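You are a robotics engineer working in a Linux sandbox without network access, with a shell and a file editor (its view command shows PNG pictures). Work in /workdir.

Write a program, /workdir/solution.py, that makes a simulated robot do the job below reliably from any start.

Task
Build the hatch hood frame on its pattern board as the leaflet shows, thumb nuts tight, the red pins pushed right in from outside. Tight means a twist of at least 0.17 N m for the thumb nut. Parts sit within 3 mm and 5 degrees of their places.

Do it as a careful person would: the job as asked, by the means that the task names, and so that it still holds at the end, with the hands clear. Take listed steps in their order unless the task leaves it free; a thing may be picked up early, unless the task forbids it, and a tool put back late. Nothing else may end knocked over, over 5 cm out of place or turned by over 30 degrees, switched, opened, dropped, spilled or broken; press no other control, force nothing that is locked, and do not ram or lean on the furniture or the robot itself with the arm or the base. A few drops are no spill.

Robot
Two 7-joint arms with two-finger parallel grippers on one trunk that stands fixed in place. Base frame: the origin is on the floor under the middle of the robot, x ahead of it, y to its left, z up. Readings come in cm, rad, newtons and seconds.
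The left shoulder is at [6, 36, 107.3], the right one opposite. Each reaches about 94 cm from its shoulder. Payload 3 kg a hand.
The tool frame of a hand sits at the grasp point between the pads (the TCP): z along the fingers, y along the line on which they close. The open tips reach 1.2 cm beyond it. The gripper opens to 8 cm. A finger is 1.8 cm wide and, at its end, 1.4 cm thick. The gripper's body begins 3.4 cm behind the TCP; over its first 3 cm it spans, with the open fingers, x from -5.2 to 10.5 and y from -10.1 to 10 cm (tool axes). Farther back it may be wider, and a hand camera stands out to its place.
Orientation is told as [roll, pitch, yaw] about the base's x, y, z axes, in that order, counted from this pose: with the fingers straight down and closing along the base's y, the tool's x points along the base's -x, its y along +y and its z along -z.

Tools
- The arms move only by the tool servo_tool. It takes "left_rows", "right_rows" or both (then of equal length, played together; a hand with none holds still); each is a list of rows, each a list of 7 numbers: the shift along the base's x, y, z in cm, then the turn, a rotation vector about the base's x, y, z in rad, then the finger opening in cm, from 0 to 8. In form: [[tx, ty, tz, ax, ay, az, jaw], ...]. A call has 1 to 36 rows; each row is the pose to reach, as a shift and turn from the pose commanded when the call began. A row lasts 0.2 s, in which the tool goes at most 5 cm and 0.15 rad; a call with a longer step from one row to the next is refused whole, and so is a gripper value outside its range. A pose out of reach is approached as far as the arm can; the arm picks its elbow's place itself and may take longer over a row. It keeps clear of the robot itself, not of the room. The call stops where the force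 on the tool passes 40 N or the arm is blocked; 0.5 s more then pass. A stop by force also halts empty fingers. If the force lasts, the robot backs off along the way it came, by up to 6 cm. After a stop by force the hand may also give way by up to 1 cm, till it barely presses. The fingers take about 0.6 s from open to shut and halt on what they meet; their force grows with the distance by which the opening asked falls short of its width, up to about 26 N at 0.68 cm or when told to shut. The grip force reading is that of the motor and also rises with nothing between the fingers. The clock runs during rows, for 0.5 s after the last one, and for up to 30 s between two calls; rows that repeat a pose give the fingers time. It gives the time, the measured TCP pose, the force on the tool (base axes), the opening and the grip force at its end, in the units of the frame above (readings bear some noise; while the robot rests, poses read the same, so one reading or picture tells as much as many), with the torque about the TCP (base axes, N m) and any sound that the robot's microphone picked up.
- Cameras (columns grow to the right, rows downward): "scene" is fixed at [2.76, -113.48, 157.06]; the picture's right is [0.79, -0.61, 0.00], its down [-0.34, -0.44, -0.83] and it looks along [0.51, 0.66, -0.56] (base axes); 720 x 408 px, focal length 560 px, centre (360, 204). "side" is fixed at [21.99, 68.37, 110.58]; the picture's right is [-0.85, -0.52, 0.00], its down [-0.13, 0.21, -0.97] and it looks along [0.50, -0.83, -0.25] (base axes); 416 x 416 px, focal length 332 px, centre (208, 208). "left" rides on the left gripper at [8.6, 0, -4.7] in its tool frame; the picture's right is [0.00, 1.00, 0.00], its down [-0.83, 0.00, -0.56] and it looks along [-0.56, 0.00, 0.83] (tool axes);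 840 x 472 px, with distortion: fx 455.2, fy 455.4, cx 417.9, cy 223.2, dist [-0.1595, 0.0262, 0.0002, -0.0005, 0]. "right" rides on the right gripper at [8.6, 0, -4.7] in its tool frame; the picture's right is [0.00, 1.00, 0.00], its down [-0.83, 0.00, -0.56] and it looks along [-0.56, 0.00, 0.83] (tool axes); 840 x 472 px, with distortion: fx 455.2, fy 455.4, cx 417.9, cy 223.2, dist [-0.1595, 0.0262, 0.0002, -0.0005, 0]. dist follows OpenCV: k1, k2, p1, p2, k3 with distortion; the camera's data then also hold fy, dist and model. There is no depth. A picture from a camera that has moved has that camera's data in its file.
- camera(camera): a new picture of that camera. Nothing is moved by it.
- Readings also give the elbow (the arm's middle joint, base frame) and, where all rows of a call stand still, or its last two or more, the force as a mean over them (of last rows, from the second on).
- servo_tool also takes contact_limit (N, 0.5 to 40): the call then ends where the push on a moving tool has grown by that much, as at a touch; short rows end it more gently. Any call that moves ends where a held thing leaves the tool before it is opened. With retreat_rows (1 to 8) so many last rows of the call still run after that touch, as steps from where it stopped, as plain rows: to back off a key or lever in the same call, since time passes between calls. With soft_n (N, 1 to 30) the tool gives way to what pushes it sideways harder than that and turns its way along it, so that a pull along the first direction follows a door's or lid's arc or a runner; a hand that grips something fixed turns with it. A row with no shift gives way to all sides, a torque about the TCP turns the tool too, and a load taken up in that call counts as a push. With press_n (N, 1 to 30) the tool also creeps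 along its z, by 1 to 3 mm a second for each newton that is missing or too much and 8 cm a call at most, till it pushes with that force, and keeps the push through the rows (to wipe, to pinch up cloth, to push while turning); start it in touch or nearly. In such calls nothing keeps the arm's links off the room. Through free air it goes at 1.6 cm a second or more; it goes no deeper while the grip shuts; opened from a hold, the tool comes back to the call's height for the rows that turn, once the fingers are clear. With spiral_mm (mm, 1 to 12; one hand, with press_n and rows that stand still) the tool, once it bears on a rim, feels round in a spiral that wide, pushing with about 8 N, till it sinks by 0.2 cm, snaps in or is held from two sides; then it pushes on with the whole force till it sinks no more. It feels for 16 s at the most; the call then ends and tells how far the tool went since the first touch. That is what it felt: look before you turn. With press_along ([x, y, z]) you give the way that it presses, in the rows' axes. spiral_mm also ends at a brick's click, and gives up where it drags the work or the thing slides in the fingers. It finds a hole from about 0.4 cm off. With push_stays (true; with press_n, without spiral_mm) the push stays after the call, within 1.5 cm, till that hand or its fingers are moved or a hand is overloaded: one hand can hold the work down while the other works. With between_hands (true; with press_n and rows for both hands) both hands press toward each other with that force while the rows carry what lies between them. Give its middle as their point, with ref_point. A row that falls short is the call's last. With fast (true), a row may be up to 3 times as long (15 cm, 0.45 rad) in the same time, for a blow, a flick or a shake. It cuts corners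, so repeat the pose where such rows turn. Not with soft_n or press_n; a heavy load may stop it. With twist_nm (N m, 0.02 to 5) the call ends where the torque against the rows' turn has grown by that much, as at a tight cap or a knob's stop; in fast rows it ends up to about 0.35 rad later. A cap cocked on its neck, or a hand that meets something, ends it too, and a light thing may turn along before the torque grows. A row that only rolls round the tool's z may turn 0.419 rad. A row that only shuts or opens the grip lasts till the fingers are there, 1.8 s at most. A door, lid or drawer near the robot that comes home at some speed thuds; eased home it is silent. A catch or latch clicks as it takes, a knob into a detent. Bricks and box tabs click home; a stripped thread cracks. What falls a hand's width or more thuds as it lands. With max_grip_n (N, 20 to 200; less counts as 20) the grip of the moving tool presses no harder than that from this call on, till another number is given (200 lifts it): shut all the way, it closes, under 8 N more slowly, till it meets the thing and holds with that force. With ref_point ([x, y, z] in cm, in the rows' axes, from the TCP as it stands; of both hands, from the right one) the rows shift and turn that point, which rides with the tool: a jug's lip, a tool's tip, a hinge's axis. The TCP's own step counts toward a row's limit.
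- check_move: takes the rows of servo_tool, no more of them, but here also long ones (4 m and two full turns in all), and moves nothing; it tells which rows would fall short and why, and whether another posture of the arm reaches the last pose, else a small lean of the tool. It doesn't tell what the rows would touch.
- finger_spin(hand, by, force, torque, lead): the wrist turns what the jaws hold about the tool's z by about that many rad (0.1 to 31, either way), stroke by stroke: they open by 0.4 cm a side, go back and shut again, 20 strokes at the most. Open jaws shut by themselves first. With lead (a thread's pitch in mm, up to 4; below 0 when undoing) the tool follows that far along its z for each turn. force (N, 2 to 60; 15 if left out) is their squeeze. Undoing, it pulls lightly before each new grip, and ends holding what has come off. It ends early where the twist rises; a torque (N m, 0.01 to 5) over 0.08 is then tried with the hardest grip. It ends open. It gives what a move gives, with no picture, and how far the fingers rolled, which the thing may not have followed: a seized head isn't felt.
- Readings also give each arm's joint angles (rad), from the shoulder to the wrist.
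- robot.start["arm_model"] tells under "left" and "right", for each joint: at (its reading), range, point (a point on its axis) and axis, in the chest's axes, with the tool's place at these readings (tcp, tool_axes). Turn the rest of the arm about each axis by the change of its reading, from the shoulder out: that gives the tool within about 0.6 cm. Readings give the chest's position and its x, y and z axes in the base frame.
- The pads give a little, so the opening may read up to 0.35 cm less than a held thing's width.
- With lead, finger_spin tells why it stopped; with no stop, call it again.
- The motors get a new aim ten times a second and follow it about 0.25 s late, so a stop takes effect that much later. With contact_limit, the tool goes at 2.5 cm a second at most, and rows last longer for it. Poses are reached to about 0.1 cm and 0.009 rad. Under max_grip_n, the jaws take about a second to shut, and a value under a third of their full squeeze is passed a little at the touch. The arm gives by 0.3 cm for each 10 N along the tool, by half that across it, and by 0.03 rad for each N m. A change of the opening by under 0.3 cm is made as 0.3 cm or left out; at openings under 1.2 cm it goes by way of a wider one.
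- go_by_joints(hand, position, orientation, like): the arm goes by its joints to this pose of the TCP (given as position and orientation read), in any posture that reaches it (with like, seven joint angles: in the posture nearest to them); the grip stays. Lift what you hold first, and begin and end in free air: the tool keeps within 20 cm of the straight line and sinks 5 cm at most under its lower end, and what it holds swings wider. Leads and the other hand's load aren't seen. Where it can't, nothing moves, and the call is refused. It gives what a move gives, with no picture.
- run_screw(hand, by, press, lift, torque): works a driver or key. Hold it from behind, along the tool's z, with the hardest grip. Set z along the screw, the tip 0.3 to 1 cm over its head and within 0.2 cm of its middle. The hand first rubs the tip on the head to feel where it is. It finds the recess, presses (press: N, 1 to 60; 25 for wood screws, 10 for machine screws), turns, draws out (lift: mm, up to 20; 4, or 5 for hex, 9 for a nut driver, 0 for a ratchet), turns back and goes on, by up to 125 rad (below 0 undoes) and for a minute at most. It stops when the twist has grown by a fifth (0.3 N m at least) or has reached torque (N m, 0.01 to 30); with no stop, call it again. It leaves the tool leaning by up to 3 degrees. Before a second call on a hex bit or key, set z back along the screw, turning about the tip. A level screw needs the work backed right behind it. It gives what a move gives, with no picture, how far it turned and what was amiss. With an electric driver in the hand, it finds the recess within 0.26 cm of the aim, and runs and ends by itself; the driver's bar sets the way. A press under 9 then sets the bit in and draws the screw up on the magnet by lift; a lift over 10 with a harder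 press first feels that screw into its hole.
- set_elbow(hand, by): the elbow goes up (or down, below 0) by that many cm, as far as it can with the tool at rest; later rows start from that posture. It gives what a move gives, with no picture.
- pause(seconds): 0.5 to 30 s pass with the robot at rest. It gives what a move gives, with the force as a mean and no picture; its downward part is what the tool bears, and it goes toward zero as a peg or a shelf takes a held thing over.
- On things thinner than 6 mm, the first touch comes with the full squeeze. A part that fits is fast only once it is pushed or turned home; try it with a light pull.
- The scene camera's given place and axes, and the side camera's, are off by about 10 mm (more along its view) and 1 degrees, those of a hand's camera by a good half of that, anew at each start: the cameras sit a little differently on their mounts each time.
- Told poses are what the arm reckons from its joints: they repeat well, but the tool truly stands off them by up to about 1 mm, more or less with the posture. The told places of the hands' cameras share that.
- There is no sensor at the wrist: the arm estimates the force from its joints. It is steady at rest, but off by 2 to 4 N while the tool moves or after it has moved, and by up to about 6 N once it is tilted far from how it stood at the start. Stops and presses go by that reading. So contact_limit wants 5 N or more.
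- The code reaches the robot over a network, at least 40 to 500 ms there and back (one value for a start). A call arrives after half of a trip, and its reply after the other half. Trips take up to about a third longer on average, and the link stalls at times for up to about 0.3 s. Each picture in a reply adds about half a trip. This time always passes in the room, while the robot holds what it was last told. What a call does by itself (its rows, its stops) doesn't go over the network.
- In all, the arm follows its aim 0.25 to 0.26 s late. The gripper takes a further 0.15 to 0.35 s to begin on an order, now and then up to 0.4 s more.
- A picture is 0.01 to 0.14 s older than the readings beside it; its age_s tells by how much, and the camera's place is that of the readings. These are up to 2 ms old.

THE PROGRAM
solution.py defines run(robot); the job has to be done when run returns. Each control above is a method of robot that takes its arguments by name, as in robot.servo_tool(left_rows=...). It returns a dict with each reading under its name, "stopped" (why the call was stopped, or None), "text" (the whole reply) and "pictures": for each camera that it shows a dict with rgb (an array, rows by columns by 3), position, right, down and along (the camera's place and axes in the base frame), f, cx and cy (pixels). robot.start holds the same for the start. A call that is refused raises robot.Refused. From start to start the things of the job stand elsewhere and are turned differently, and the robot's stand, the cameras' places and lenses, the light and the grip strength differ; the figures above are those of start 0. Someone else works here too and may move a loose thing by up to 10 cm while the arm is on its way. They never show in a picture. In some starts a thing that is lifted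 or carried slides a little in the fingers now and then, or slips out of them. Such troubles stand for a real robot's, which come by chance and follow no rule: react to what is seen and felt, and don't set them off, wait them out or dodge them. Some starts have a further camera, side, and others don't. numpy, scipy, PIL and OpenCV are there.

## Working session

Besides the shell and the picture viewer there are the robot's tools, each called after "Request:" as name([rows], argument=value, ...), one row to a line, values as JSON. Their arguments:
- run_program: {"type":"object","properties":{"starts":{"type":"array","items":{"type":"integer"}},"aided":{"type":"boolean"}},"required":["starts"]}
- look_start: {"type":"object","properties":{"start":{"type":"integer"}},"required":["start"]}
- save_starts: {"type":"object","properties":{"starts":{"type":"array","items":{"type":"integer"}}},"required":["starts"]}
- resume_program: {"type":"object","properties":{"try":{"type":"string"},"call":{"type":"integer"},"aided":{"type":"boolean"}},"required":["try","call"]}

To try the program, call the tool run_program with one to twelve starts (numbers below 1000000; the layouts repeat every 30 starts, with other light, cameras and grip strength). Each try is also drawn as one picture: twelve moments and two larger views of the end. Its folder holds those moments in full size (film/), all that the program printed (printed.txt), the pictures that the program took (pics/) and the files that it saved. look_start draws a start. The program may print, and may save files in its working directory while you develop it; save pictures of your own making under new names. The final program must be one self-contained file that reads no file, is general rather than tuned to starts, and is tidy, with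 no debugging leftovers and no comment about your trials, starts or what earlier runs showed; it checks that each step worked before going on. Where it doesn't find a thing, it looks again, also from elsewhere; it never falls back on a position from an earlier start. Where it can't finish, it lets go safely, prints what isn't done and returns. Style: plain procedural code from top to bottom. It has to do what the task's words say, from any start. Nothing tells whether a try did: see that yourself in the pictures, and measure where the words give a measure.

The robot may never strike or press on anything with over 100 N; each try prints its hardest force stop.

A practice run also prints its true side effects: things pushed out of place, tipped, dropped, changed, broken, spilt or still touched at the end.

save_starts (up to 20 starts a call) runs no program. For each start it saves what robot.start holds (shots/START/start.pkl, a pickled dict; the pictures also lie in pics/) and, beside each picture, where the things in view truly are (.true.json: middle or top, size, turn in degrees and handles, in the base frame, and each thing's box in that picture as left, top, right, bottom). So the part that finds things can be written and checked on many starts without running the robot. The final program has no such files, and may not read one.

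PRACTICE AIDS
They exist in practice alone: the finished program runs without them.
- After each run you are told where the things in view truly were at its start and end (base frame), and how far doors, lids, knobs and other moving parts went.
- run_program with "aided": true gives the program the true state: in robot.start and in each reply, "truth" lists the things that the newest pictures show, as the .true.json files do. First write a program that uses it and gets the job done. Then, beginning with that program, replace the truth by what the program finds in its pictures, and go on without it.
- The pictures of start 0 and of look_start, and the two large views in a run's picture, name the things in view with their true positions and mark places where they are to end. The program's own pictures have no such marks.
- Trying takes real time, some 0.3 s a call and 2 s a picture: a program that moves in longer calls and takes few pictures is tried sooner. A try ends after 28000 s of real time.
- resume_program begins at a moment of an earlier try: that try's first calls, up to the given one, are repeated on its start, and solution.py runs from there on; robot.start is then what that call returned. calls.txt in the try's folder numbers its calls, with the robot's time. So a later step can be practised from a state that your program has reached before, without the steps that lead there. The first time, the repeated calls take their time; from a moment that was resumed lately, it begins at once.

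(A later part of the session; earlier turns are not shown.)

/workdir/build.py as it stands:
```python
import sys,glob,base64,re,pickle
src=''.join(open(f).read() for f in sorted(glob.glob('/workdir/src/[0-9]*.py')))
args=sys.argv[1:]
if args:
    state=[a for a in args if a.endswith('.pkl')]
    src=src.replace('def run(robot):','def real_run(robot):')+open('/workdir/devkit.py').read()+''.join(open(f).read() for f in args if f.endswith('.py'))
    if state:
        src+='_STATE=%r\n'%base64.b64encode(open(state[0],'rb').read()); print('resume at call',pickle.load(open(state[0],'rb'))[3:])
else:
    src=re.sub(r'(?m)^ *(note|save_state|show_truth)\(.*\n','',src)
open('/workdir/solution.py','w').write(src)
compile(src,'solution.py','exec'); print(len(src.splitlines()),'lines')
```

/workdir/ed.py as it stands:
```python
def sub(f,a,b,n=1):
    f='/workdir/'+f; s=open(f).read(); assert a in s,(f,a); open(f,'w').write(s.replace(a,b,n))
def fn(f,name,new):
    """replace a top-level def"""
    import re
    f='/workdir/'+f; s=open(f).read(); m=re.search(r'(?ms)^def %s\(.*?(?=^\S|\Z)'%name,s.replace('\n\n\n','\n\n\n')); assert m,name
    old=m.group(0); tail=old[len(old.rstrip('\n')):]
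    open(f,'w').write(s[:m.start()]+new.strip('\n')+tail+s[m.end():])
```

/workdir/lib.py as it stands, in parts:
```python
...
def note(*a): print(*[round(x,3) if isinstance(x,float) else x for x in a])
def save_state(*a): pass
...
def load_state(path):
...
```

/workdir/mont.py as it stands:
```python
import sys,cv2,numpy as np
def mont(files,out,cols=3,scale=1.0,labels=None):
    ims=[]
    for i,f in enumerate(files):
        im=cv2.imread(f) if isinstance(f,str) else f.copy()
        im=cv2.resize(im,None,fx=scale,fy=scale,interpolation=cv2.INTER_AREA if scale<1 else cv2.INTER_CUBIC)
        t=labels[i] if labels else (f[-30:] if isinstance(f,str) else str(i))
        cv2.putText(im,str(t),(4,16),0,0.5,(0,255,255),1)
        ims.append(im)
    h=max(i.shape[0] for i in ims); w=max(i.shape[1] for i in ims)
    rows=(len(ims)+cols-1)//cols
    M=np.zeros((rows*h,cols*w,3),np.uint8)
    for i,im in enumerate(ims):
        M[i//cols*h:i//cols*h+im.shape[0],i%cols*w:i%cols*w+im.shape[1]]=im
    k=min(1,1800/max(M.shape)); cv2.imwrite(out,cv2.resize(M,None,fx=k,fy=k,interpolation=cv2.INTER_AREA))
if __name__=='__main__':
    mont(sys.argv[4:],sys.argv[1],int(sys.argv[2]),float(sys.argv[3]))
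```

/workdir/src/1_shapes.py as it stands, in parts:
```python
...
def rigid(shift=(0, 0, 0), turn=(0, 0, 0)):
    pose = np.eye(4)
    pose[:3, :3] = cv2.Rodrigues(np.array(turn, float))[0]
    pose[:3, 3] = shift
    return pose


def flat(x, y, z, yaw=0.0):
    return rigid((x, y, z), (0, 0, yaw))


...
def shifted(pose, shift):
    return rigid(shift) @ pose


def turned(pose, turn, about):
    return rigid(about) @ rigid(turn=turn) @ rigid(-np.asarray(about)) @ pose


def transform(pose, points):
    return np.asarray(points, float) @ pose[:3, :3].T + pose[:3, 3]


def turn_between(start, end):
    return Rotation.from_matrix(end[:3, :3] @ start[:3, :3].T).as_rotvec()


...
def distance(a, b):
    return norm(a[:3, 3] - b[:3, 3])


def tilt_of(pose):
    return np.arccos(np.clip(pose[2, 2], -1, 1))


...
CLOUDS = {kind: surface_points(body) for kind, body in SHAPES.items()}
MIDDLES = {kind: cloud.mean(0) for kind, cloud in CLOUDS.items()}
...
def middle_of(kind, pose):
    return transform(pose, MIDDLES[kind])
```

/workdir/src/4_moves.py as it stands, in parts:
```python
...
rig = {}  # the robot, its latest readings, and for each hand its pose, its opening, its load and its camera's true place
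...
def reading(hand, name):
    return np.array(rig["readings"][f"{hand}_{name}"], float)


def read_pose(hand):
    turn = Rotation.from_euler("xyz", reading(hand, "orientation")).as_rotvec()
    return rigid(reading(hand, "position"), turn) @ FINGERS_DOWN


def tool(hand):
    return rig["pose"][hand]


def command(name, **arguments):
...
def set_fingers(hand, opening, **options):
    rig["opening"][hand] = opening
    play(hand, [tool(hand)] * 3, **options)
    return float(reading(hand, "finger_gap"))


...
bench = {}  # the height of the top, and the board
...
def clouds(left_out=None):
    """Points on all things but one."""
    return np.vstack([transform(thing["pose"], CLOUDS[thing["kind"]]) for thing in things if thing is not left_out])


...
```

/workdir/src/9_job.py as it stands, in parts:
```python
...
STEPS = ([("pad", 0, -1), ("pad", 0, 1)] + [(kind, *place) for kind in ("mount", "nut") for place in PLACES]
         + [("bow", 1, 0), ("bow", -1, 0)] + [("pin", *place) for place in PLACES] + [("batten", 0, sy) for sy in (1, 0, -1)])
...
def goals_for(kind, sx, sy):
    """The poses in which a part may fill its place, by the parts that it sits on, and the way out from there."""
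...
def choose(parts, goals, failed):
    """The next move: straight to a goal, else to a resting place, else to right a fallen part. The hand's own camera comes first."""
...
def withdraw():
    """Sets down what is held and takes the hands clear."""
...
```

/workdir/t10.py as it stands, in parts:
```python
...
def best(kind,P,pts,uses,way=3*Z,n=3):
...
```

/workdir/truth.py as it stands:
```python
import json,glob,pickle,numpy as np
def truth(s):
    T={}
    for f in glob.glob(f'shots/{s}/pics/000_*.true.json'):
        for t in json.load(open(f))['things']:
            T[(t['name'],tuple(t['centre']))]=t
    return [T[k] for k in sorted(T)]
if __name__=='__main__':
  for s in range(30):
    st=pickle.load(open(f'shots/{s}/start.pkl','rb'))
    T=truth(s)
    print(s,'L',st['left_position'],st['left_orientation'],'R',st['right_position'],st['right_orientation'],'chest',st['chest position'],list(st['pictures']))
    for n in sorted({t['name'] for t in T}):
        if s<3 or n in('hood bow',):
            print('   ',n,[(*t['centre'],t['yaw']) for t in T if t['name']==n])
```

Request:
resume_program(try="020_start22", call=592, aided=true)

```text
start 22: the program ran to its end; ended at 1547 s after 132 calls; force stops 0; side effects: hood bow0 is still touched; picture: runs/025_start22/film.png
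truly, at the start (base frame, cm): teak pad middle [74.0, 11.3, 75.0], turned -84.0 degrees; teak pad middle [73.0, 19.2, 75.0], turned -89.0 degrees; deck mount middle [71.9, -50.1, 75.6], turned -103.0 degrees; quick pin middle [58.2, -14.9, 74.7], turned 165.0 degrees; deck mount middle [53.8, -39.6, 75.6], turned -178.0 degrees; quick pin middle [57.5, -23.5, 74.7], turned 175.0 degrees; deck mount middle [86.0, -53.4, 75.6], turned -14.0 degrees; quick pin middle [57.7, -31.8, 74.7], turned 176.0 degrees; deck mount middle [57.3, -51.7, 75.6], turned -156.0 degrees; quick pin middle [58.5, -42.0, 74.7], turned 171.0 degrees; hood bow middle [74.0, 32.1, 83.6], turned 0.0 degrees; hood bow middle [74.0, 24.9, 83.6], turned 0.0 degrees; roof batten middle [74.3, -31.0, 74.5], turned -90.0 degrees; roof batten middle [80.3, -37.3, 74.5], turned -81.0 degrees; roof batten middle [75.0, -42.9, 74.5], turned -91.0 degrees; thumb nut middle [55.7, 16.6, 75.0], turned -4.0 degrees
truly, at the end (base frame, cm): teak pad middle [75.8, -24.0, 76.2], turned -90.0 degrees; teak pad middle [75.8, 2.0, 76.2], turned 90.0 degrees; deck mount middle [84.4, -24.0, 78.0], turned -90.0 degrees; quick pin middle [58.2, -14.9, 74.7], turned 165.0 degrees; deck mount middle [84.3, 1.9, 78.0], turned -90.0 degrees; quick pin middle [57.5, -23.5, 74.7], turned 175.0 degrees; deck mount middle [67.3, -23.9, 78.0], turned 90.0 degrees; quick pin middle [57.7, -31.8, 74.7], turned 176.0 degrees; deck mount middle [67.3, 2.0, 78.0], turned 90.0 degrees; quick pin middle [58.5, -42.0, 74.7], turned 171.0 degrees; hood bow middle [86.8, -11.1, 88.9], turned -90.0 degrees; hood bow middle [74.0, 24.9, 83.6], turned 0.0 degrees; roof batten middle [74.3, -31.0, 74.5], turned -90.0 degrees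; roof batten middle [80.3, -37.3, 74.5], turned -81.0 degrees; roof batten middle [75.0, -42.9, 74.5], turned -91.0 degrees; thumb nut middle [70.0, 2.0, 77.9], turned -29.0 degrees
```

```bash
cd /workdir; grep -vE 'cand|anchor|measure|!!' runs/025_start22/notes.txt | cut -c1-170
```

```text
 600   1349 p3 feel False 0.041 [-1.  -0.6  0.6]
 601   1350 p3 shut 2.13 41.2 [-0.8 -0.7  0.8]
 604   1363 p3 feel False 0.241 [ 0.1 -2.   3.1]
 614   1383 p5 feel False -0.054 [ 2.2 -0.1 -1.1]
 615   1385 p5 shut 2.16 40.2 [ 1.9 -0.1 -1.2]
 624   1401 p7 STATE hover
 624   1401 p7 align [-0.09   0.019 -1.602] [-0.005 -0.006  0.008]
 626   1404 p8 align [ 0.044 -0.05  -0.021] [-0.002 -0.006 -0.001]
 628   1406 p9 align [-0.032 -0.042  0.021] [-0.001  0.004 -0.001]
 629   1408 p9 leaned [ 86.85 -14.05  95.11] [ 2.  -0.8 -3.9] [0.07 0.18 0.24]
 630   1411 p9 leaned [ 86.8  -14.13  94.33] [ 1.6  2.6 -2.7] [0.13 0.16 0.3 ]
 631   1414 p9 leaned [ 86.82 -13.87  93.77] [ 1.8 -2.2 -4.6] [ 0.15 -0.08  0.44]
 632   1416 p9 feel False 0.244 [1.2 0.2 0.6]
 633   1417 p9 pushed 0.094
 633   1417 p9 RESULT 1 0.094
 635   1419 p10 align [ 0.021 -0.053  0.038] [-0.002  0.001  0.002]
 637   1421 p11 align [ 0.014  0.074 -0.08 ] [0.001 0.001 0.002]
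 639   1422 p12 align [ 0.08  -0.082  0.055] [-0.002 -0.005 -0.006]
 641   1424 p13 align [-0.113  0.032  0.013] [0.001 0.004 0.002]
 643   1426 p14 align [ 0.095  0.007 -0.011] [ 0.    -0.003  0.002]
 645   1428 p15 align [ 0.022 -0.025  0.024] [-0.002 -0.002  0.002]
 646   1430 p15 leaned [ 86.81 -13.56  95.22] [ 1.3 -0.5 -4.5] [0.19 0.07 0.29]
 647   1434 p15 leaned [ 86.83 -13.45  94.29] [ 2.3 -2.9 -4. ] [-0.11  0.17  0.19]
 648   1436 p15 leaned [ 86.85 -13.66  93.88] [ 1.6  1.1 -3.4] [0.46 0.05 0.36]
 649   1438 p15 feel False 0.229 [1.8 0.2 1.4]
 650   1440 p15 pushed 0.079
 650   1440 p15 RESULT 2 0.079
 652   1442 p16 align [0.007 0.039 0.031] [ 0.003 -0.004  0.001]
 654   1444 p17 align [-0.002  0.011  0.011] [ 0.001 -0.     0.   ]
 655   1447 p17 feel False 0.214 [ 2.  -0.1  2.8]
 656   1448 p17 pushed 0.064
 656   1448 p17 RESULT 0 0.064
 658   1450 p18 align [ 0.027 -0.015 -0.015] [ 0.001 -0.001  0.   ]
 659   1452 p18 leaned [ 86.81 -14.04  95.16] [ 2.3 -0.4 -3.9] [0.04 0.16 0.13]
 660   1455 p18 leaned [ 86.75 -14.1   94.33] [ 2.7  3.1 -3.3] [0.37 0.08 0.29]
 661   1458 p18 leaned [ 86.81 -13.91  93.79] [ 0.  -0.5 -3.4] [-0.15 -0.07  0.26]
 662   1460 p18 feel False 0.239 [ 2.4 -3.1  2.9]
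 663   1461 p18 pushed 0.089
 663   1461 p18 RESULT 1 0.089
 665   1463 p19 align [ 0.052 -0.019 -0.015] [-0.001 -0.001 -0.   ]
 667   1465 p20 align [-0.005 -0.021  0.012] [-0.002 -0.001 -0.   ]
 668   1467 p20 leaned [ 86.84 -13.56  95.24] [ 2.   2.  -3.7] [-0.15  0.18  0.17]
 669   1471 p20 leaned [ 86.88 -13.5   94.22] [ 0.9 -2.2 -4.3] [-0.13 -0.11  0.25]
 670   1473 p20 leaned [ 86.83 -13.72  93.84] [ 0.1  3.4 -4.1] [ 0.3  -0.03  0.14]
 671   1476 p20 feel False 0.252 [0.7 1.  2.3]
 672   1477 p20 pushed 0.102
 672   1477 p20 RESULT 2 0.102
 674   1479 p21 align [0.065 0.128 0.053] [ 0.006 -0.003  0.001]
 676   1480 p22 align [-0.076 -0.022 -0.   ] [0.001 0.002 0.001]
 678   1482 p23 align [ 0.028 -0.013 -0.048] [-0.001 -0.004  0.001]
 679   1486 p23 feel False 0.266 [2.2 1.2 3.5]
 680   1487 p23 pushed 0.116
 680   1487 p23 RESULT 0 0.116
 682   1489 p24 align [ 0.077  0.047 -0.016] [ 0.002 -0.004  0.001]
 684   1491 p25 align [-0.017 -0.059 -0.022] [-0.003  0.     0.001]
 686   1492 p26 align [-0.059 -0.031  0.04 ] [-0.002  0.001  0.001]
 688   1494 p27 align [-0.083  0.029  0.005] [0.003 0.004 0.001]
 690   1496 p28 align [ 0.074  0.085 -0.019] [ 0.004 -0.    -0.007]
 692   1498 p29 align [-0.026 -0.09   0.005] [-0.004 -0.002  0.002]
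 695   1502 p30 leaned [ 86.74 -14.05  95.09] [ 1.6 -1.7 -4.8] [0.13 0.07 0.35]
 696   1505 p30 leaned [ 86.75 -14.14  94.35] [ 2.3  1.8 -3.8] [0.42 0.14 0.26]
 697   1508 p30 leaned [ 86.74 -13.94  93.85] [ 1.7 -1.5 -3.8] [0.12 0.09 0.29]
 698   1510 p30 feel False 0.264 [2.8 0.8 1.7]
 699   1511 p30 pushed 0.114
 699   1511 p30 RESULT 1 0.114
 701   1513 p31 align [ 0.03   0.011 -0.02 ] [0.001 0.    0.001]
 702   1515 p31 leaned [ 86.81 -13.56  95.3 ] [ 2.3 -0.3 -4.3] [0.22 0.   0.1 ]
 703   1519 p31 leaned [ 86.75 -13.47  94.37] [ 1.4 -1.4 -3.9] [-0.16  0.06  0.24]
 704   1521 p31 leaned [ 86.8  -13.75  93.91] [ 1.8  2.2 -2.9] [0.27 0.1  0.34]
 705   1523 p31 feel False 0.263 [1.6 0.  3.6]
 706   1524 p31 pushed 0.113
 706   1524 p31 RESULT 2 0.113
 708   1527 p32 align [0.127 0.143 0.036] [ 0.009 -0.007  0.001]
 710   1528 p33 align [-0.027 -0.112 -0.044] [-0.007  0.     0.001]
 712   1530 p34 align [-0.044 -0.042  0.003] [-0.002 -0.001  0.   ]
 713   1533 p34 feel False 0.245 [2.5 0.4 1.7]
 714   1535 p34 pushed 0.095
 714   1535 p34 RESULT 0 0.095
 716   1537 p35 align [0.042 0.032 0.058] [ 0.002  0.    -0.001]
 718   1538 p36 align [-0.019  0.057 -0.018] [ 0.003  0.001 -0.   ]
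 720   1540 p37 align [0.001 0.014 0.021] [ 0.001  0.001 -0.001]
 721   1544 p37 feel False 0.222 [1.5 0.  3.5]
 722   1545 p37 pushed 0.072
 722   1545 p37 RESULT 0 0.072
 724   1547 p38 cpu {'OPENBLAS_NUM_THREADS': '1', 'OMP_NUM_THREADS': '1'} 2 15.447 MB 124
```

```bash
cd /workdir; cat t28.py; head -50 simworld.py; cat t30.py; export OMP_NUM_THREADS=1 OPENBLAS_NUM_THREADS=1; python t30.py 2>&1 | tail -40
```

```text
from lib import *
import time,sys
def lying(kind,xy,roll,pitch,yaw):
    pose=flat(*xy,0,yaw)@rigid(turn=pitch*Y)@rigid(turn=roll*X)@rigid(-MIDDLES[kind])
    return shifted(pose,(floor_under(np.r_[xy,0])-lowest(solids_of(kind,pose)))*Z)
CASES={'nut':('s6',('nut',1,1),[(0,1.3),(0,pi/2),(0,pi)]),
 'mount':('s2',('mount',1,1),[(1.5,0),(-1.5,0),(pi,0.5),(0,1.65)]),
 'bow':('s10',('bow',1,0),[(0,1.55)]),
 'pad':('s0',('pad',0,-1),[(pi/2,0),(2.95,0)]),
 'batten':('s14',('batten',0,1),[(pi/2,0)]),
 'pin':('s12',('pin',1,1),[(0,-pi/2)]),}
rng=np.random.default_rng(1)
for kind in sys.argv[1].split(','):
    st,step,lies=CASES[kind]
    for roll,pitch in lies:
      for xy in ([(73,-11),(60,12)] if kind not in('bow','pad','batten') else [(72,-11),(74,14)] if kind!='batten' else [(72,14)]):
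        for yaw in (0.3,2.0,-2.4):
            load_state('015_start4/'+st)
            part=[t for t in things if t['kind']==kind and not t['built']][0]
            if kind in('pad','batten'): yaw=0.1 if yaw>0 else pi
            part['pose']=lying(kind,xy,roll,pitch,yaw)
            if not lies_free(kind,part['pose'],clouds(part),0.2): print(kind,xy,yaw,'not free'); continue
            goals=goals_for(*step); t=time.time(); ch=choose([part],goals,[])
            o='%s roll %.1f pitch %.1f at %s yaw %.1f: '%(kind,roll,pitch,xy,yaw)
            if ch:
                _,h,g,goal=ch; o+='%s %s take-z %s put-z %s new tilt %.2f fall %.2f'%(h,g['use'],(part['pose']@g['pose'])[:3,2].round(2),(goal['pose']@g['pose'])[:3,2].round(2),tilt_of(goal['pose']),lowest(solids_of(kind,goal['pose']))-floor_under(middle_of(kind,goal['pose'])))
            else: o+='NONE'
            print(o,'%.0fs'%(time.time()-t),flush=True)
from lib import *
from truth import truth
import time,sys
def world(s):
    T=truth(s); yb=-16 if s in(0,3,8) else -11
    things.clear(); bench.update(top=74.0,board=flat(76,yb,75.2))
    def add(k,P): add_thing(k,P)
    add('board',bench['board']); add('rack',flat(74,yb+39.5,74)); add('leaflet',flat(90.2,yb,74.3))
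    for t in T:
        c=t['centre']; a=np.radians(t['yaw'])+pi/2
        if t['name']=='teak pad': add('pad',flat(c[0],c[1],74,a))
        if t['name']=='roof batten': add('batten',flat(c[0],c[1],74,a))
        if t['name']=='deck mount': add('mount',flat(c[0],c[1],74,a)@rigid(-2.7*X))
        if t['name']=='quick pin': add('pin',flat(c[0],c[1],74.74,a+pi*np.random.randint(2)))
        if t['name']=='thumb nut': add('nut',flat(c[0],c[1],74))
    for y in (35.9,43.1): add('bow',flat(74,yb+y,74.8,pi/2))
    for p in [(58.5,9),(58.4,14.6),(55.5,4)]: add('nut',flat(p[0],yb+p[1],74))
    P=np.vstack([transform(t['pose'],CLOUDS[t['kind']]) for t in things])[:,:2]; bench['covered']=(P.min(0)-0.01,P.max(0))
    return yb
def goals_for(kind):
    B=bench['board']
    if kind=='pad': return [[{'pose':B@flat(0,sy*13,0,a),'way':3.5*Z} for a in (0,pi)] for sy in SIGNS]
    if kind=='mount': return [[{'pose':B@flat(sx*5.8,sy*13,1.2,0 if sx>0 else pi),'way':2.3*Z}] for sx,sy in CORNERS]
    if kind=='nut': return [[{'pose':B@flat(sx*5.8,sy*13,1.7,0),'way':1.8*Z}] for sx,sy in CORNERS]
    if kind=='bow': return [[{'pose':B@flat(sx*11,0,1.7,a),'way':3.3*Z,'seat':1} for a in (0,pi)] for sx in SIGNS]
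    if kind=='pin': return [[{'pose':B@flat(sx*11,sy*13.94,3.4,-sy*pi/2)@rigid(turn=r*X),'way':2.9*sy*Y} for r in np.arange(-0.7,0.71,0.1)] for sx,sy in CORNERS]
    if kind=='batten': return [[{'pose':B@flat(0,k*5.5,1.7+16.09,a),'way':2*Z} for a in (0,pi)] for k in (1,0,-1)]
import glob,re,numpy as np,collections,sys
np.set_printoptions(suppress=True,precision=2,linewidth=200)
N=collections.Counter()
for f in sorted(sum([glob.glob(f'runs/{r}*/notes.txt') for r in sys.argv[1:]],[])):
    held=False
    for l in open(f):
        w=l.split()
        if len(w)<5: continue
        if w[3]=='=====plan': kind=w[4]; use=w[8]; held=False
        if w[3]=='shut': held=True; t0=float(w[1]); N[kind]+=use!='drag'; first=True
        if w[3] in('seated','TROUBLE'): held=False
        if 'left the tool' in l: print(f[5:17],w[0],kind,use,'OUT after',float(w[1])-t0)
        if held and w[3]=='measure' and use in('fit','watched'):
            v=np.array(re.search(r'\[(.*?)\]',l).group(1).split(),float)
            if np.abs(v[:3]).max()>0.4 or np.abs(v[3:]).max()>0.08 or float(w[5])<0.3: print(f[5:17],w[0],kind,use,'first' if first else 'later','q',w[5],v)
            first=False
print(N)
Counter()
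```

```bash
cd /workdir; export OMP_NUM_THREADS=1 OPENBLAS_NUM_THREADS=1; python t30.py 015 016 017 019 020 021 022 2>&1 | cut -c1-130; cat > t44.py <<'E'
from lib import *
import time,sys
# bows lying flat at random places along the carrying way: can they be righted?
def settle_bow(part,xy,yaw,sign):
    pts=clouds(part); best=None
    for roll in np.arange(-4,5)*0.05:
        for pitch in np.arange(1.2,1.85,0.05):
            pose=flat(*xy,0,yaw)@rigid(turn=sign*pitch*Y)@rigid(turn=roll*Z)@rigid(-MIDDLES['bow'])
            P=transform(pose,CLOUDS['bow'][::3]); d=tree.query_ball_point(P[:,:2],0.35)
            z=max(bench['top']-P[:,2].min(),max([top[i].max()-p[2] for i,p in zip(d,P) if i]+[-99]))
            if best is None or z<best[0]: best=(z,pose)
    return shifted(best[1],best[0]*Z)
rng=np.random.default_rng(int(sys.argv[1]))
for n in range(int(sys.argv[2])):
    run=['020_start22','020_start24','020_start19'][n%3]; st=10+n%2
    load_state(f'{run}/s{st}')
    part=min([t for t in things if t['kind']=='bow' and not t['built']],key=lambda t:t['pose'][1,3])
    pts=clouds(part); tree=KDTree(pts[:,:2]); top=pts[:,2]
    t=rng.random(); foot=(1-t)*np.array([74,25])+t*np.array([65,-11] if st==11 else [57,3]); yaw=(1-t)*pi/2*rng.choice([1,1,-1]); sign=rng.choice([-1,1])
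    xy=foot+sign*9.5*np.array([np.cos(yaw),np.sin(yaw)])
    part['pose']=settle_bow(part,xy,yaw,sign); m=middle_of('bow',part['pose'])
    o='%s s%d t %.2f middle %s yaw %.1f tilt %.2f: '%(run,st,t,m.round(1),yaw,tilt_of(part['pose']))
    if m[2]>82 or m[0]<52: print(o,'skip'); continue
    goals=goals_for(*STEPS[st]); t=time.time(); ch=choose([part],goals,[])
    if ch:
        _,h,g,goal=ch; o+='%s %s grip %s take-z %s put-z %s at %s'%(h,g['use'],g['pose'][:3,3].round(1),(part['pose']@g['pose'])[:3,2].round(2),(goal['pose']@g['pose'])[:3,2].round(2),goal['pose'][:3,3].round(0))
    else: o+='NONE'
    print(o,'%.0fs'%(time.time()-t),flush=True)
E
timeout 560 python t44.py 1 20
```

```text
015_start0/n 136 pad fit first q 0.697 [-0.01  0.45  0.01 -0.   -0.   -0.  ]
015_start2/n 125 mount watched later q 0.208 [-0.05 -0.04  0.11 -0.    0.02  0.01]
015_start4/n 796 pin fit later q 0.525 [ 0.22 -0.04 -0.44 -0.    0.1   0.  ]
015_start4/n 854 pin fit later q 0.299 [ 0.02 -0.02 -0.01 -0.    0.01 -0.01]
015_start5/n 394 nut fit OUT after 1.0
015_start5/n 394 nut fit OUT after 6.0
016_start1/n 130 pad fit OUT after 1.0
016_start1/n 130 pad fit OUT after 3.0
016_start12/ 63 pad fit OUT after 2.0
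016_start12/ 64 pad fit OUT after 4.0
016_start12/ 650 bow watched OUT after 0.0
016_start13/ 194 nut fit later q 0.409 [-0.24  0.16  0.2   0.04  0.09 -0.  ]
016_start7/n 95 pad fit OUT after 1.0
016_start7/n 95 pad fit OUT after 4.0
016_start7/n 333 mount watched OUT after 1.0
016_start7/n 333 mount watched OUT after 3.0
016_start9/n 584 nut fit later q 0.219 [ 0.06  0.05  0.22  0.06 -0.14 -0.  ]
016_start9/n 636 nut fit later q 0.397 [ 0.2   0.11  0.62  0.01 -0.01 -0.  ]
016_start9/n 644 nut fit later q 0.286 [-0.19 -0.09 -0.14 -0.09  0.21 -0.01]
016_start9/n 646 nut fit later q 0.366 [ 0.06  0.04 -0.12 -0.04  0.11 -0.  ]
016_start9/n 652 nut fit later q 0.248 [-0.48 -0.19 -0.3  -0.03  0.07 -0.  ]
016_start9/n 695 nut fit later q 0.43 [ 0.09 -0.14  0.54  0.    0.01  0.  ]
019_start4/n 905 pin fit later q 0.501 [-0.01 -0.   -0.05  0.01  0.09 -0.  ]
020_start17/ 150 mount watched later q 0.798 [-0.23 -0.01  1.36  0.    0.28 -0.  ]
020_start17/ 196 mount watched later q 0.161 [ 0.13 -0.19 -0.29  0.   -0.02  0.  ]
020_start17/ 202 mount watched later q 0.158 [ 0.13 -0.18 -0.3   0.   -0.02  0.  ]
020_start17/ 649 nut fit OUT after 2.0
020_start17/ 799 bow watched first q 0.562 [-0.37  0.14 -0.65  0.02  0.03  0.01]
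020_start18/ 191 mount shift OUT after 1.0
020_start18/ 230 nut fit first q 0.269 [ 0.01  0.09 -0.02  0.   -0.    0.  ]
020_start18/ 234 nut fit later q 0.267 [-0.01  0.01 -0.03 -0.    0.    0.  ]
020_start18/ 470 nut fit OUT after 1.0
020_start20/ 67 pad fit OUT after 10.0
020_start20/ 133 pad fit later q 0.478 [-0.48 -0.04 -0.04  0.   -0.    0.  ]
020_start20/ 238 mount watched later q 0.27 [-0.01 -0.    0.07  0.    0.01  0.  ]
020_start20/ 315 nut fit later q 0.241 [-0.01  0.03 -0.04  0.    0.   -0.  ]
020_start20/ 707 bow watched OUT after 2.0
020_start20/ 828 bow watched later q 0.599 [-0.83 -0.34  0.03 -0.    0.05 -0.01]
020_start20/ 880 bow watched later q 0.584 [ 0.3  -0.23 -0.51 -0.04 -0.03 -0.01]
020_start20/ 894 bow watched later q 0.581 [ 0.58 -0.06  0.45 -0.02 -0.04  0.01]
020_start20/ 914 bow watched later q 0.568 [ 0.47 -0.57  0.12 -0.04 -0.03 -0.  ]
020_start20/ 975 bow watched later q 0.585 [-1.01  0.25  0.24  0.01  0.07 -0.  ]
020_start20/ 998 bow watched later q 0.561 [-0.05 -0.65  0.03 -0.04 -0.   -0.01]
020_start20/ 1145 pin fit later q 0.538 [ 0.18  0.01  0.25 -0.    0.11  0.  ]
020_start21/ 126 mount watched later q 0.116 [-0.04 -0.02  0.11  0.    0.02  0.  ]
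020_start21/ 210 nut fit later q 0.238 [-0.02  0.04 -0.07  0.    0.    0.  ]
020_start21/ 434 nut fit first q 0.294 [-0.09  0.02 -0.07  0.    0.    0.  ]
020_start21/ 685 pin shift OUT after 2.0
020_start21/ 729 pin fit later q 0.594 [ 0.    0.06 -0.34  0.    0.08 -0.  ]
020_start21/ 779 pin fit later q 0.508 [ 0.05 -0.08  0.5  -0.   -0.07  0.01]
020_start22/ 724 pin fit later q 0.615 [ 0.11 -0.03  0.12  0.    0.08  0.01]
020_start23/ 165 mount watched later q 0.0 [ 0. -0.  0. -0.  0. -0.]
020_start23/ 195 mount fit first q 0.589 [-0.04  0.42 -0.02  0.   -0.   -0.01]
020_start23/ 230 mount fit OUT after 1.0
020_start25/ 134 mount watched later q 0.0 [ 0.  0.  0. -0.  0.  0.]
020_start26/ 443 nut fit first q 0.295 [ 0.01 -0.07 -0.06 -0.    0.    0.  ]
020_start26/ 445 nut fit later q 0.287 [ 0.04 -0.01 -0.05 -0.   -0.    0.  ]
020_start26/ 447 nut fit later q 0.284 [-0.04  0.02  0.02  0.01  0.01  0.  ]
020_start26/ 883 pin fit later q 0.488 [ 0.22  0.03 -0.36  0.    0.1   0.01]
021_start20/ 772 bow watched first q 0.585 [ 0.   -0.45 -0.21  0.01  0.01  0.01]
021_start20/ 796 bow watched later q 0.579 [-0.44  0.16 -0.05  0.01  0.03 -0.  ]
022_start20/ 1121 bow watched OUT after 0.0
022_start20/ 1394 bow watched OUT after 2.0
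Counter({'mount': 134, 'nut': 77, 'pin': 63, 'pad': 59, 'bow': 50, 'batten': 26})
020_start22 s10 t 0.51 middle [72.1  7.1 78.8] yaw -0.8 tilt 1.55: right right grip [  0.  -13.    8.3] take-z [-0.48  0.22 -0.85] put-z [ 0.6  -0.61 -0.52] at [68. 10. 74.] 2s
020_start24 s11 t 0.14 middle [74.8 10.6 78. ] yaw -1.3 tilt 1.45: left right grip [  0.  -13.    8.3] take-z [-0.14  0.4  -0.9 ] put-z [ 0.   -0.85 -0.53] at [74. 10. 74.] 3s
020_start19 s10 t 0.31 middle [64.2 26.5 90.9] yaw -1.1 tilt 1.20:  skip
020_start22 s11 t 0.83 middle [57.4 -7.3 75.9] yaw 0.3 tilt 1.65: left right grip [ 0.4 13.   8.6] take-z [ 0.62  0.13 -0.78] put-z [-0.83  0.01 -0.56] at [57.  3. 74.] 3s
020_start24 s10 t 0.55 middle [57.4  6.7 77.3] yaw 0.7 tilt 1.75: left right grip [ 0.4 13.   8.6] take-z [ 0.61  0.36 -0.7 ] put-z [-0.83 -0.   -0.56] at [57.  3. 74.] 2s
020_start19 s11 t 0.75 middle [76.  -5.7 78.5] yaw -0.4 tilt 1.60: NONE 2s
020_start22 s10 t 0.33 middle [73.1 26.  90.9] yaw 1.1 tilt 1.20:  skip
020_start24 s11 t 0.30 middle [66.9  5.6 79.9] yaw 1.1 tilt 1.30: left right grip [ 0.  13.   8.3] take-z [ 0.18  0.15 -0.97] put-z [ 0.   -0.89 -0.46] at [74. 14. 74.] 3s
020_start19 s10 t 0.13 middle [69.7 12.8 76.2] yaw 1.4 tilt 1.70: left right grip [ 0.  13.   8.3] take-z [ 0.12  0.58 -0.81] put-z [-0.   -0.88 -0.48] at [68. 10. 74.] 2s
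020_start22 s11 t 0.20 middle [69.2  8.7 79.1] yaw 1.3 tilt 1.50: left right grip [ 0.  13.   8.3] take-z [ 0.17  0.37 -0.92] put-z [-0.01 -0.89 -0.46] at [68. 18. 74.] 3s
020_start24 s10 t 0.75 middle [52.5  4.9 75.8] yaw 0.4 tilt 1.75: right right grip [ 0.  13.   8.3] take-z [ 0.58  0.24 -0.78] put-z [ 0.62 -0.62 -0.48] at [68. 10. 74.] 3s
020_start19 s11 t 0.49 middle [76.2 14.4 77.7] yaw 0.8 tilt 1.85: left right grip [ 0.  13.   8.3] take-z [-0.45 -0.6  -0.67] put-z [-0.   -0.85 -0.53] at [68. 10. 74.] 3s
020_start22 s10 t 0.96 middle [67.1  4.4 78.8] yaw 0.1 tilt 1.25: right right grip [  0.  -13.    8.3] take-z [-0.12 -0.01 -0.99] put-z [ 0.63 -0.64 -0.43] at [68. 10. 74.] 3s
020_start24 s11 t 0.54 middle [62.  11.8 75.9] yaw -0.7 tilt 1.60: right right grip [  0.  -13.    8.3] take-z [ 0.3  -0.26 -0.92] put-z [-0.66  0.65 -0.37] at [68. 10. 74.] 3s
020_start19 s10 t 0.16 middle [73.6 30.7 91.8] yaw 1.3 tilt 1.20:  skip
020_start22 s11 t 0.52 middle [62.5 -0.1 76.3] yaw 0.8 tilt 1.55: left right grip [ 0.4 13.   8.5] take-z [ 0.35  0.28 -0.89] put-z [-0.01 -0.89 -0.46] at [68. 14. 74.] 3s
020_start24 s10 t 0.62 middle [71.3 16.6 77.3] yaw 0.6 tilt 1.85: NONE 2s
020_start19 s11 t 0.61 middle [76.3 -2.5 79.3] yaw -0.6 tilt 1.35: right right grip [  0.  -13.    8.3] take-z [-0.13  0.2  -0.97] put-z [ 0.64 -0.64 -0.43] at [68. 10. 74.] 3s
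020_start22 s10 t 0.04 middle [73.9 14.6 76.2] yaw -1.5 tilt 1.85: left right grip [  0.  -13.    8.3] take-z [-0.05  0.74 -0.67] put-z [-0.01 -0.85 -0.53] at [68. 10. 74.] 2s
020_start24 s11 t 0.46 middle [63.6  1.3 76.8] yaw 0.8 tilt 1.75: right right grip [  0.  -13.    8.3] take-z [ 0.42  0.34 -0.84] put-z [-0.66  0.65 -0.37] at [68. 10. 74.] 3s
```

```bash
cd /workdir; export OMP_NUM_THREADS=1 OPENBLAS_NUM_THREADS=1; cat > exp/chaos.py <<'E'
# practice only: drops the held part once per step, early in its carry
_play=play; _follow=follow_route; _CH={'armed':False,'due':False,'rng':None}
def follow_route(hand,goal):
    held=rig['held'][hand]
    _CH['armed']=bool(held) and _CH['due'] and held['grip']['use']!='right' and distance(tool(hand),goal)>6
    try: _follow(hand,goal)
    finally: _CH['armed']=False
def play(hand,poses,**options):
    if not _CH['armed']: return _play(hand,poses,**options)
    _CH['armed']=_CH['due']=False
    k=int(min(len(poses)-1,_CH['rng'].integers(3,11))); start=tool(hand); w=float(reading(hand,'finger_gap'))
    rows=[[*(p[:3,3]-start[:3,3]),*turn_between(start,p),0.0 if i<k-3 else min(8,w+0.5)] for i,p in enumerate(poses[:k+1])]
    command('servo_tool',**{hand+'_rows':np.round(rows,4).tolist()}); rig['pose'][hand]=read_pose(hand)
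    command('pause',seconds=1); set_fingers(hand,0.0); note('CHAOS drop',rig['held'][hand]['kind'],k,reading(hand,'position'))
    return True
_build=build
def build(kind,sx,sy):
    _CH['rng']=_CH['rng'] or np.random.default_rng(int(abs(bench['board'][0,3])*1000)%1000)
    _CH['due']=_CH['rng'].random()<CHAOS.get(kind,0)
    _build(kind,sx,sy)
E
cat > exp/c_bow.py <<'E'
CHAOS={'bow':1}
def dev_run(robot):
    load_state(robot)
    n=sum(t['built'] for t in things)-1
    for k in range(n,12):
        build(*STEPS[k]); save_state('s%d'%(k+1))
    withdraw()
E
python build.py exp/chaos.py exp/c_bow.py runs/020_start22/s10.pkl
```

```text
resume at call (592,)
2144 lines
```

Request:
resume_program(try="020_start22", call=592, aided=true)

```text
start 22: the program ran to its end; ended at 1656 s after 118 calls; force stops 0; side effects: none; picture: runs/026_start22/film.png
truly, at the start (base frame, cm): teak pad middle [74.0, 11.3, 75.0], turned -84.0 degrees; teak pad middle [73.0, 19.2, 75.0], turned -89.0 degrees; deck mount middle [71.9, -50.1, 75.6], turned -103.0 degrees; quick pin middle [58.2, -14.9, 74.7], turned 165.0 degrees; deck mount middle [53.8, -39.6, 75.6], turned -178.0 degrees; quick pin middle [57.5, -23.5, 74.7], turned 175.0 degrees; deck mount middle [86.0, -53.4, 75.6], turned -14.0 degrees; quick pin middle [57.7, -31.8, 74.7], turned 176.0 degrees; deck mount middle [57.3, -51.7, 75.6], turned -156.0 degrees; quick pin middle [58.5, -42.0, 74.7], turned 171.0 degrees; hood bow middle [74.0, 32.1, 83.6], turned 0.0 degrees; hood bow middle [74.0, 24.9, 83.6], turned 0.0 degrees; roof batten middle [74.3, -31.0, 74.5], turned -90.0 degrees; roof batten middle [80.3, -37.3, 74.5], turned -81.0 degrees; roof batten middle [75.0,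 -42.9, 74.5], turned -91.0 degrees; thumb nut middle [55.7, 16.6, 75.0], turned -4.0 degrees
truly, at the end (base frame, cm): teak pad middle [75.8, -24.0, 76.2], turned -90.0 degrees; teak pad middle [75.8, 2.0, 76.2], turned 90.0 degrees; deck mount middle [84.4, -24.0, 78.0], turned -90.0 degrees; quick pin middle [58.2, -14.9, 74.7], turned 165.0 degrees; deck mount middle [84.3, 1.9, 78.0], turned -90.0 degrees; quick pin middle [57.5, -23.5, 74.7], turned 175.0 degrees; deck mount middle [67.3, -23.9, 78.0], turned 90.0 degrees; quick pin middle [57.7, -31.8, 74.7], turned 176.0 degrees; deck mount middle [67.3, 2.0, 78.0], turned 90.0 degrees; quick pin middle [58.5, -42.0, 74.7], turned 171.0 degrees; hood bow middle [86.9, -11.0, 85.7], turned -90.0 degrees; hood bow middle [64.8, -10.9, 85.7], turned -90.0 degrees; roof batten middle [74.3, -31.0, 74.5], turned -90.0 degrees; roof batten middle [80.3, -37.3, 74.5], turned -81.0 degrees; roof batten middle [75.0, -42.9, 74.5], turned -91.0 degrees; thumb nut middle [70.0, 2.0, 77.9], turned -29.0 degrees
Trying again, as the left hand was stopped on its way.
Trying again, as the left hand was stopped on its way.
```

```bash
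cd /workdir; grep -vE 'cand|anchor|align' runs/026_start22/notes.txt | cut -c1-200
```

```text
 594   1328 p2 =====plan bow 1 0 left watched [ 0.     0.    15.     3.142  0.     1.571] from [74.13  32.054 74.889  0.     0.     1.563] to [57.461  3.084 74.089  0.     0.    -0.007] True
 598   1345 p3 measure bow 0.552 228 [ 0.129  0.17   0.019  0.     0.    -0.001] near 0.55 far 0.55 colour 1.00
 600   1349 p3 feel False -0.019 [ 0.3 -0.9 -0.2]
 601   1351 p3 shut 2.13 40.7 [ 0.3 -0.9  0.2]
 605   1358 p3 CHAOS drop bow 4 [ 73.99  32.15 102.58]
 605   1358 p3 TROUBLE the left hand was stopped on its way
 605   1358 p3 truth [74.1, 32.0, 83.6]/0.0 [74.0, 24.9, 83.6]/0.0
 605   1358 p3 STATE t1358
 616   1399 p7 found bow 0.475 [74.187 32.095 74.884 -0.002  0.002 -1.583]
 616   1399 p7 neighbour bow 0.501 [74.076 24.854 74.889  0.     0.     1.563] [74.002 24.938 74.896  0.003  0.     1.561]
 616   1399 p7 =====plan bow 1 0 left watched [ 0.     0.    15.    -3.142  0.    -1.571] from [74.206 32.071 74.889  0.     0.    -1.583] to [57.461  3.084 74.089  0.     0.     3.135] True
 618   1426 p8 measure bow 0.556 228 [-0.012 -0.159  0.021  0.     0.     0.004] near 0.56 far 0.55 colour 1.00
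 620   1430 p8 feel False -0.019 [ 1.6 -2.2  0.7]
 621   1432 p8 shut 2.16 41.2 [ 1.6 -2.3  0.8]
 624   1445 p8 feel False 0.171 [-1.1 -1.5  2.1]
 627   1449 p9 measure bow 0.558 228 [ 0.044  0.008  0.08   0.     0.    -0.004] near 0.56 far 0.56 colour 1.00
 627   1449 p9 =====plan bow 1 0 right watched [ 0.     2.75  15.    -2.742  0.     1.571] from [57.417  3.077 74.089  0.     0.     3.131] to [ 86.904 -11.126  76.989   0.      0.      3.132] False
 631   1460 p10 measure bow 0.492 330 [0.145 0.082 0.043 0.    0.    0.002] near 0.49 far 0.49 colour 1.00
 633   1464 p10 feel False -0.086 [ 1.8 -1.2 -1.1]
 634   1466 p10 shut 2.16 40.6 [ 1.7 -1.3 -1.1]
 643   1483 p12 measure bow 0.56 1145 [-0.184  0.202  0.092  0.002  0.003 -0.006] near 0.56 far 0.56 colour 1.00
 645   1485 p13 measure bow 0.539 646 [ 0.044 -0.073  0.056 -0.004 -0.004  0.002] near 0.54 far 0.54 colour 1.00
 647   1487 p14 measure bow 0.551 644 [-0.038  0.041 -0.061  0.003  0.001  0.002] near 0.55 far 0.55 colour 1.00
 649   1489 p15 measure bow 0.532 646 [ 0.011 -0.107  0.022 -0.004 -0.001 -0.006] near 0.53 far 0.53 colour 1.00
 651   1491 p16 measure bow 0.542 644 [ 0.032 -0.005  0.017 -0.001 -0.001  0.002] near 0.54 far 0.54 colour 1.00
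 652   1494 p16 feel False 0.245 [2.6 0.  2.5]
 653   1495 p16 pushed 0.095
 654   1495 p17 measure bow 0.529 495 [-0.01  -0.049  0.006 -0.002  0.002  0.001] near 0.53 far 0.53 colour 1.00
 654   1495 p17 seated [-0.008 -0.049 -0.101] [-0.003  0.002 -0.002]
 660   1508 p19 measure bow 0.572 1215 [-0.059  0.073 -0.02  -0.001  0.002 -0.002] near 0.57 far 0.58 colour 1.00
 660   1508 p19 built bow True [-0.066  0.024 -0.081] [-0.004  0.004 -0.001]
 660   1508 p19 truth [86.9, -11.0, 85.7]/-90.0 [74.0, 24.9, 83.6]/0.0
 660   1508 p19 STATE s11
 660   1508 p19 =====plan bow -1 0 left watched [ 0.     0.    15.     3.142  0.     1.571] from [74.032 24.937 74.889  0.     0.     1.561] to [ 64.904 -10.927  76.989   0.      0.     -0.005] False
 663   1515 p20 measure bow 0.54 228 [0.025 0.11  0.015 0.    0.    0.003] near 0.54 far 0.54 colour 1.00
 665   1518 p20 feel False 0.001 [ 0.7 -1.3  1.7]
 666   1520 p20 shut 2.13 40.9 [ 0.7 -1.5  1.7]
 670   1528 p20 CHAOS drop bow 8 [69.55  7.96 94.89]
 670   1528 p20 TROUBLE the left hand was stopped on its way
 670   1528 p20 truth [86.9, -11.0, 85.7]/-90.0 [73.1, 13.5, 82.8]/-27.0
 670   1528 p20 STATE t1528
 681   1573 p24 found bow 0.506 [73.332 13.432 74.085  0.002 -0.    -2.045]
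 681   1573 p24 =====plan bow -1 0 left watched [ 0.     0.    15.    -3.142  0.    -1.571] from [73.317 13.441 74.089  0.     0.    -2.045] to [ 64.904 -10.927  76.989   0.      0.      3.137] False
 683   1598 p25 measure bow 0.582 228 [-0.031 -0.285  0.01   0.     0.     0.001] near 0.58 far 0.56 colour 1.00
 685   1602 p25 feel False 0.011 [ 0.6 -2.7 -0.3]
 686   1603 p25 shut 2.13 41.3 [ 0.3 -2.7 -0.3]
 695   1624 p27 measure bow 0.569 1112 [-0.031  0.109  0.022 -0.005 -0.002  0.   ] near 0.57 far 0.57 colour 1.00
 697   1627 p28 measure bow 0.553 607 [-0.052 -0.023  0.039 -0.001  0.001 -0.002] near 0.55 far 0.55 colour 1.00
 699   1628 p29 measure bow 0.557 610 [-0.044  0.088 -0.039  0.004  0.003 -0.   ] near 0.56 far 0.56 colour 1.00
 701   1630 p30 measure bow 0.551 609 [ 0.032  0.046 -0.006  0.001 -0.003 -0.   ] near 0.55 far 0.56 colour 1.00
 702   1634 p30 feel False 0.188 [ 0.4 -3.2  3.5]
 702   1634 p30 pushed 0.038
 703   1634 p31 measure bow 0.566 486 [-0.002  0.131  0.181  0.006  0.003 -0.001] near 0.57 far 0.59 colour 1.00
 703   1634 p31 seated [-0.002  0.131 -0.031] [0.007 0.002 0.001]
 709   1648 p33 measure bow 0.578 1181 [ 0.042 -0.148  0.026 -0.006 -0.    -0.   ] near 0.58 far 0.58 colour 1.00
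 709   1648 p33 built bow True [ 0.039 -0.017 -0.056] [0.    0.001 0.002]
 709   1648 p33 truth [86.9, -11.0, 85.7]/-90.0 [64.8, -10.9, 85.7]/-90.0
 709   1648 p33 STATE s12
 710   1656 p33 cpu {'OPENBLAS_NUM_THREADS': '1', 'OMP_NUM_THREADS': '1'} 2 103.212 MB 147
```

```bash
cd /workdir; export OMP_NUM_THREADS=1 OPENBLAS_NUM_THREADS=1; python - <<'E'
from ed import *
sub('exp/chaos.py',"""    _CH['armed']=_CH['due']=False
    k=int(min(len(poses)-1,_CH['rng'].integers(3,11))); start=tool(hand); w=float(reading(hand,'finger_gap'))
""","""    _CH['armed']=False; _CH['due']-=1; held=rig['held'][hand]
    k=int(min(len(poses)-1,_CH['rng'].integers(3,11))); start=tool(hand); w=float(reading(hand,'finger_gap'))
    if held['kind']=='bow':
        far=[i for i,p in enumerate(poses) if norm((p-start)[:2,3])>_CH['rng'].uniform(7,14)]; k=far[0] if far else k
        p=poses[k]; a=(p@held['in_hand'])[:3,1]; s=_CH['rng'].choice([-1,1])
        poses=poses[:k]+[turned(p,s*a*t,p[:3,3]) for t in (0.05,0.1,0.15,0.15,0.15,0.15,0.15)]; k=len(poses)-1
        if k>30: _play(hand,poses[:k-30]); poses=poses[k-30:]; k=30; start=tool(hand)
""")
sub('exp/chaos.py',"_CH['due']=_CH['rng'].random()<CHAOS.get(kind,0)","_CH['due']=int(CHAOS.get(kind,0)+_CH['rng'].random())")
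sub('exp/c_bow.py',"{'bow':1}","{'bow':2}")
E
python build.py exp/chaos.py exp/c_bow.py runs/020_start22/s10.pkl
```

```text
resume at call (592,)
2149 lines
```

Request:
resume_program(try="020_start22", call=592, aided=true)

```text
start 22: the program ran to its end; ended at 3225 s after 484 calls; force stops 0; side effects: hood bow1 on the floor; picture: runs/027_start22/film.png
truly, at the start (base frame, cm): teak pad middle [74.0, 11.3, 75.0], turned -84.0 degrees; teak pad middle [73.0, 19.2, 75.0], turned -89.0 degrees; deck mount middle [71.9, -50.1, 75.6], turned -103.0 degrees; quick pin middle [58.2, -14.9, 74.7], turned 165.0 degrees; deck mount middle [53.8, -39.6, 75.6], turned -178.0 degrees; quick pin middle [57.5, -23.5, 74.7], turned 175.0 degrees; deck mount middle [86.0, -53.4, 75.6], turned -14.0 degrees; quick pin middle [57.7, -31.8, 74.7], turned 176.0 degrees; deck mount middle [57.3, -51.7, 75.6], turned -156.0 degrees; quick pin middle [58.5, -42.0, 74.7], turned 171.0 degrees; hood bow middle [74.0, 32.1, 83.6], turned 0.0 degrees; hood bow middle [74.0, 24.9, 83.6], turned 0.0 degrees; roof batten middle [74.3, -31.0, 74.5], turned -90.0 degrees; roof batten middle [80.3, -37.3, 74.5], turned -81.0 degrees; roof batten middle [75.0, -42.9, 74.5], turned -91.0 degrees; thumb nut middle [55.7, 16.6, 75.0], turned -4.0 degrees
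truly, at the end (base frame, cm): teak pad middle [75.8, -24.0, 76.2], turned -90.0 degrees; teak pad middle [75.8, 2.0, 76.2], turned 90.0 degrees; deck mount middle [84.4, -24.0, 78.0], turned -90.0 degrees; quick pin middle [58.2, -14.9, 74.7], turned 166.0 degrees; deck mount middle [84.3, 1.9, 78.0], turned -90.0 degrees; quick pin middle [58.6, -31.1, 75.2], turned -74.0 degrees; deck mount middle [67.3, -23.9, 78.0], turned 90.0 degrees; quick pin middle [57.7, -31.9, 74.7], turned 175.0 degrees; deck mount middle [67.3, 2.0, 78.0], turned 90.0 degrees; quick pin middle [58.5, -42.0, 74.7], turned 171.0 degrees; hood bow middle [86.8, -11.0, 85.7], turned 90.0 degrees; hood bow middle [25.8, 39.5, 1.3], turned 53.0 degrees; roof batten middle [74.3, -31.1, 74.5], turned -89.0 degrees; roof batten middle [80.3, -37.3, 74.5], turned -81.0 degrees; roof batten middle [75.0, -42.9, 74.5], turned -91.0 degrees; thumb nut middle [70.0, 2.0, 77.9], turned -29.0 degrees
Trying again, as the left hand was stopped on its way.
Trying again, as the left hand was stopped on its way.
Trying again, as the right hand was stopped on its way.
Trying again, as the left hand was stopped on its way.
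Trying again, as the left hand was stopped on its way.
Trying again, as the right hand was stopped on its way.
Trying again, as a bow was lost.
Trying again, as a bow was lost.
Trying again, as a bow was lost.
CRASH Trouble('no way was found to fit a bow')
```

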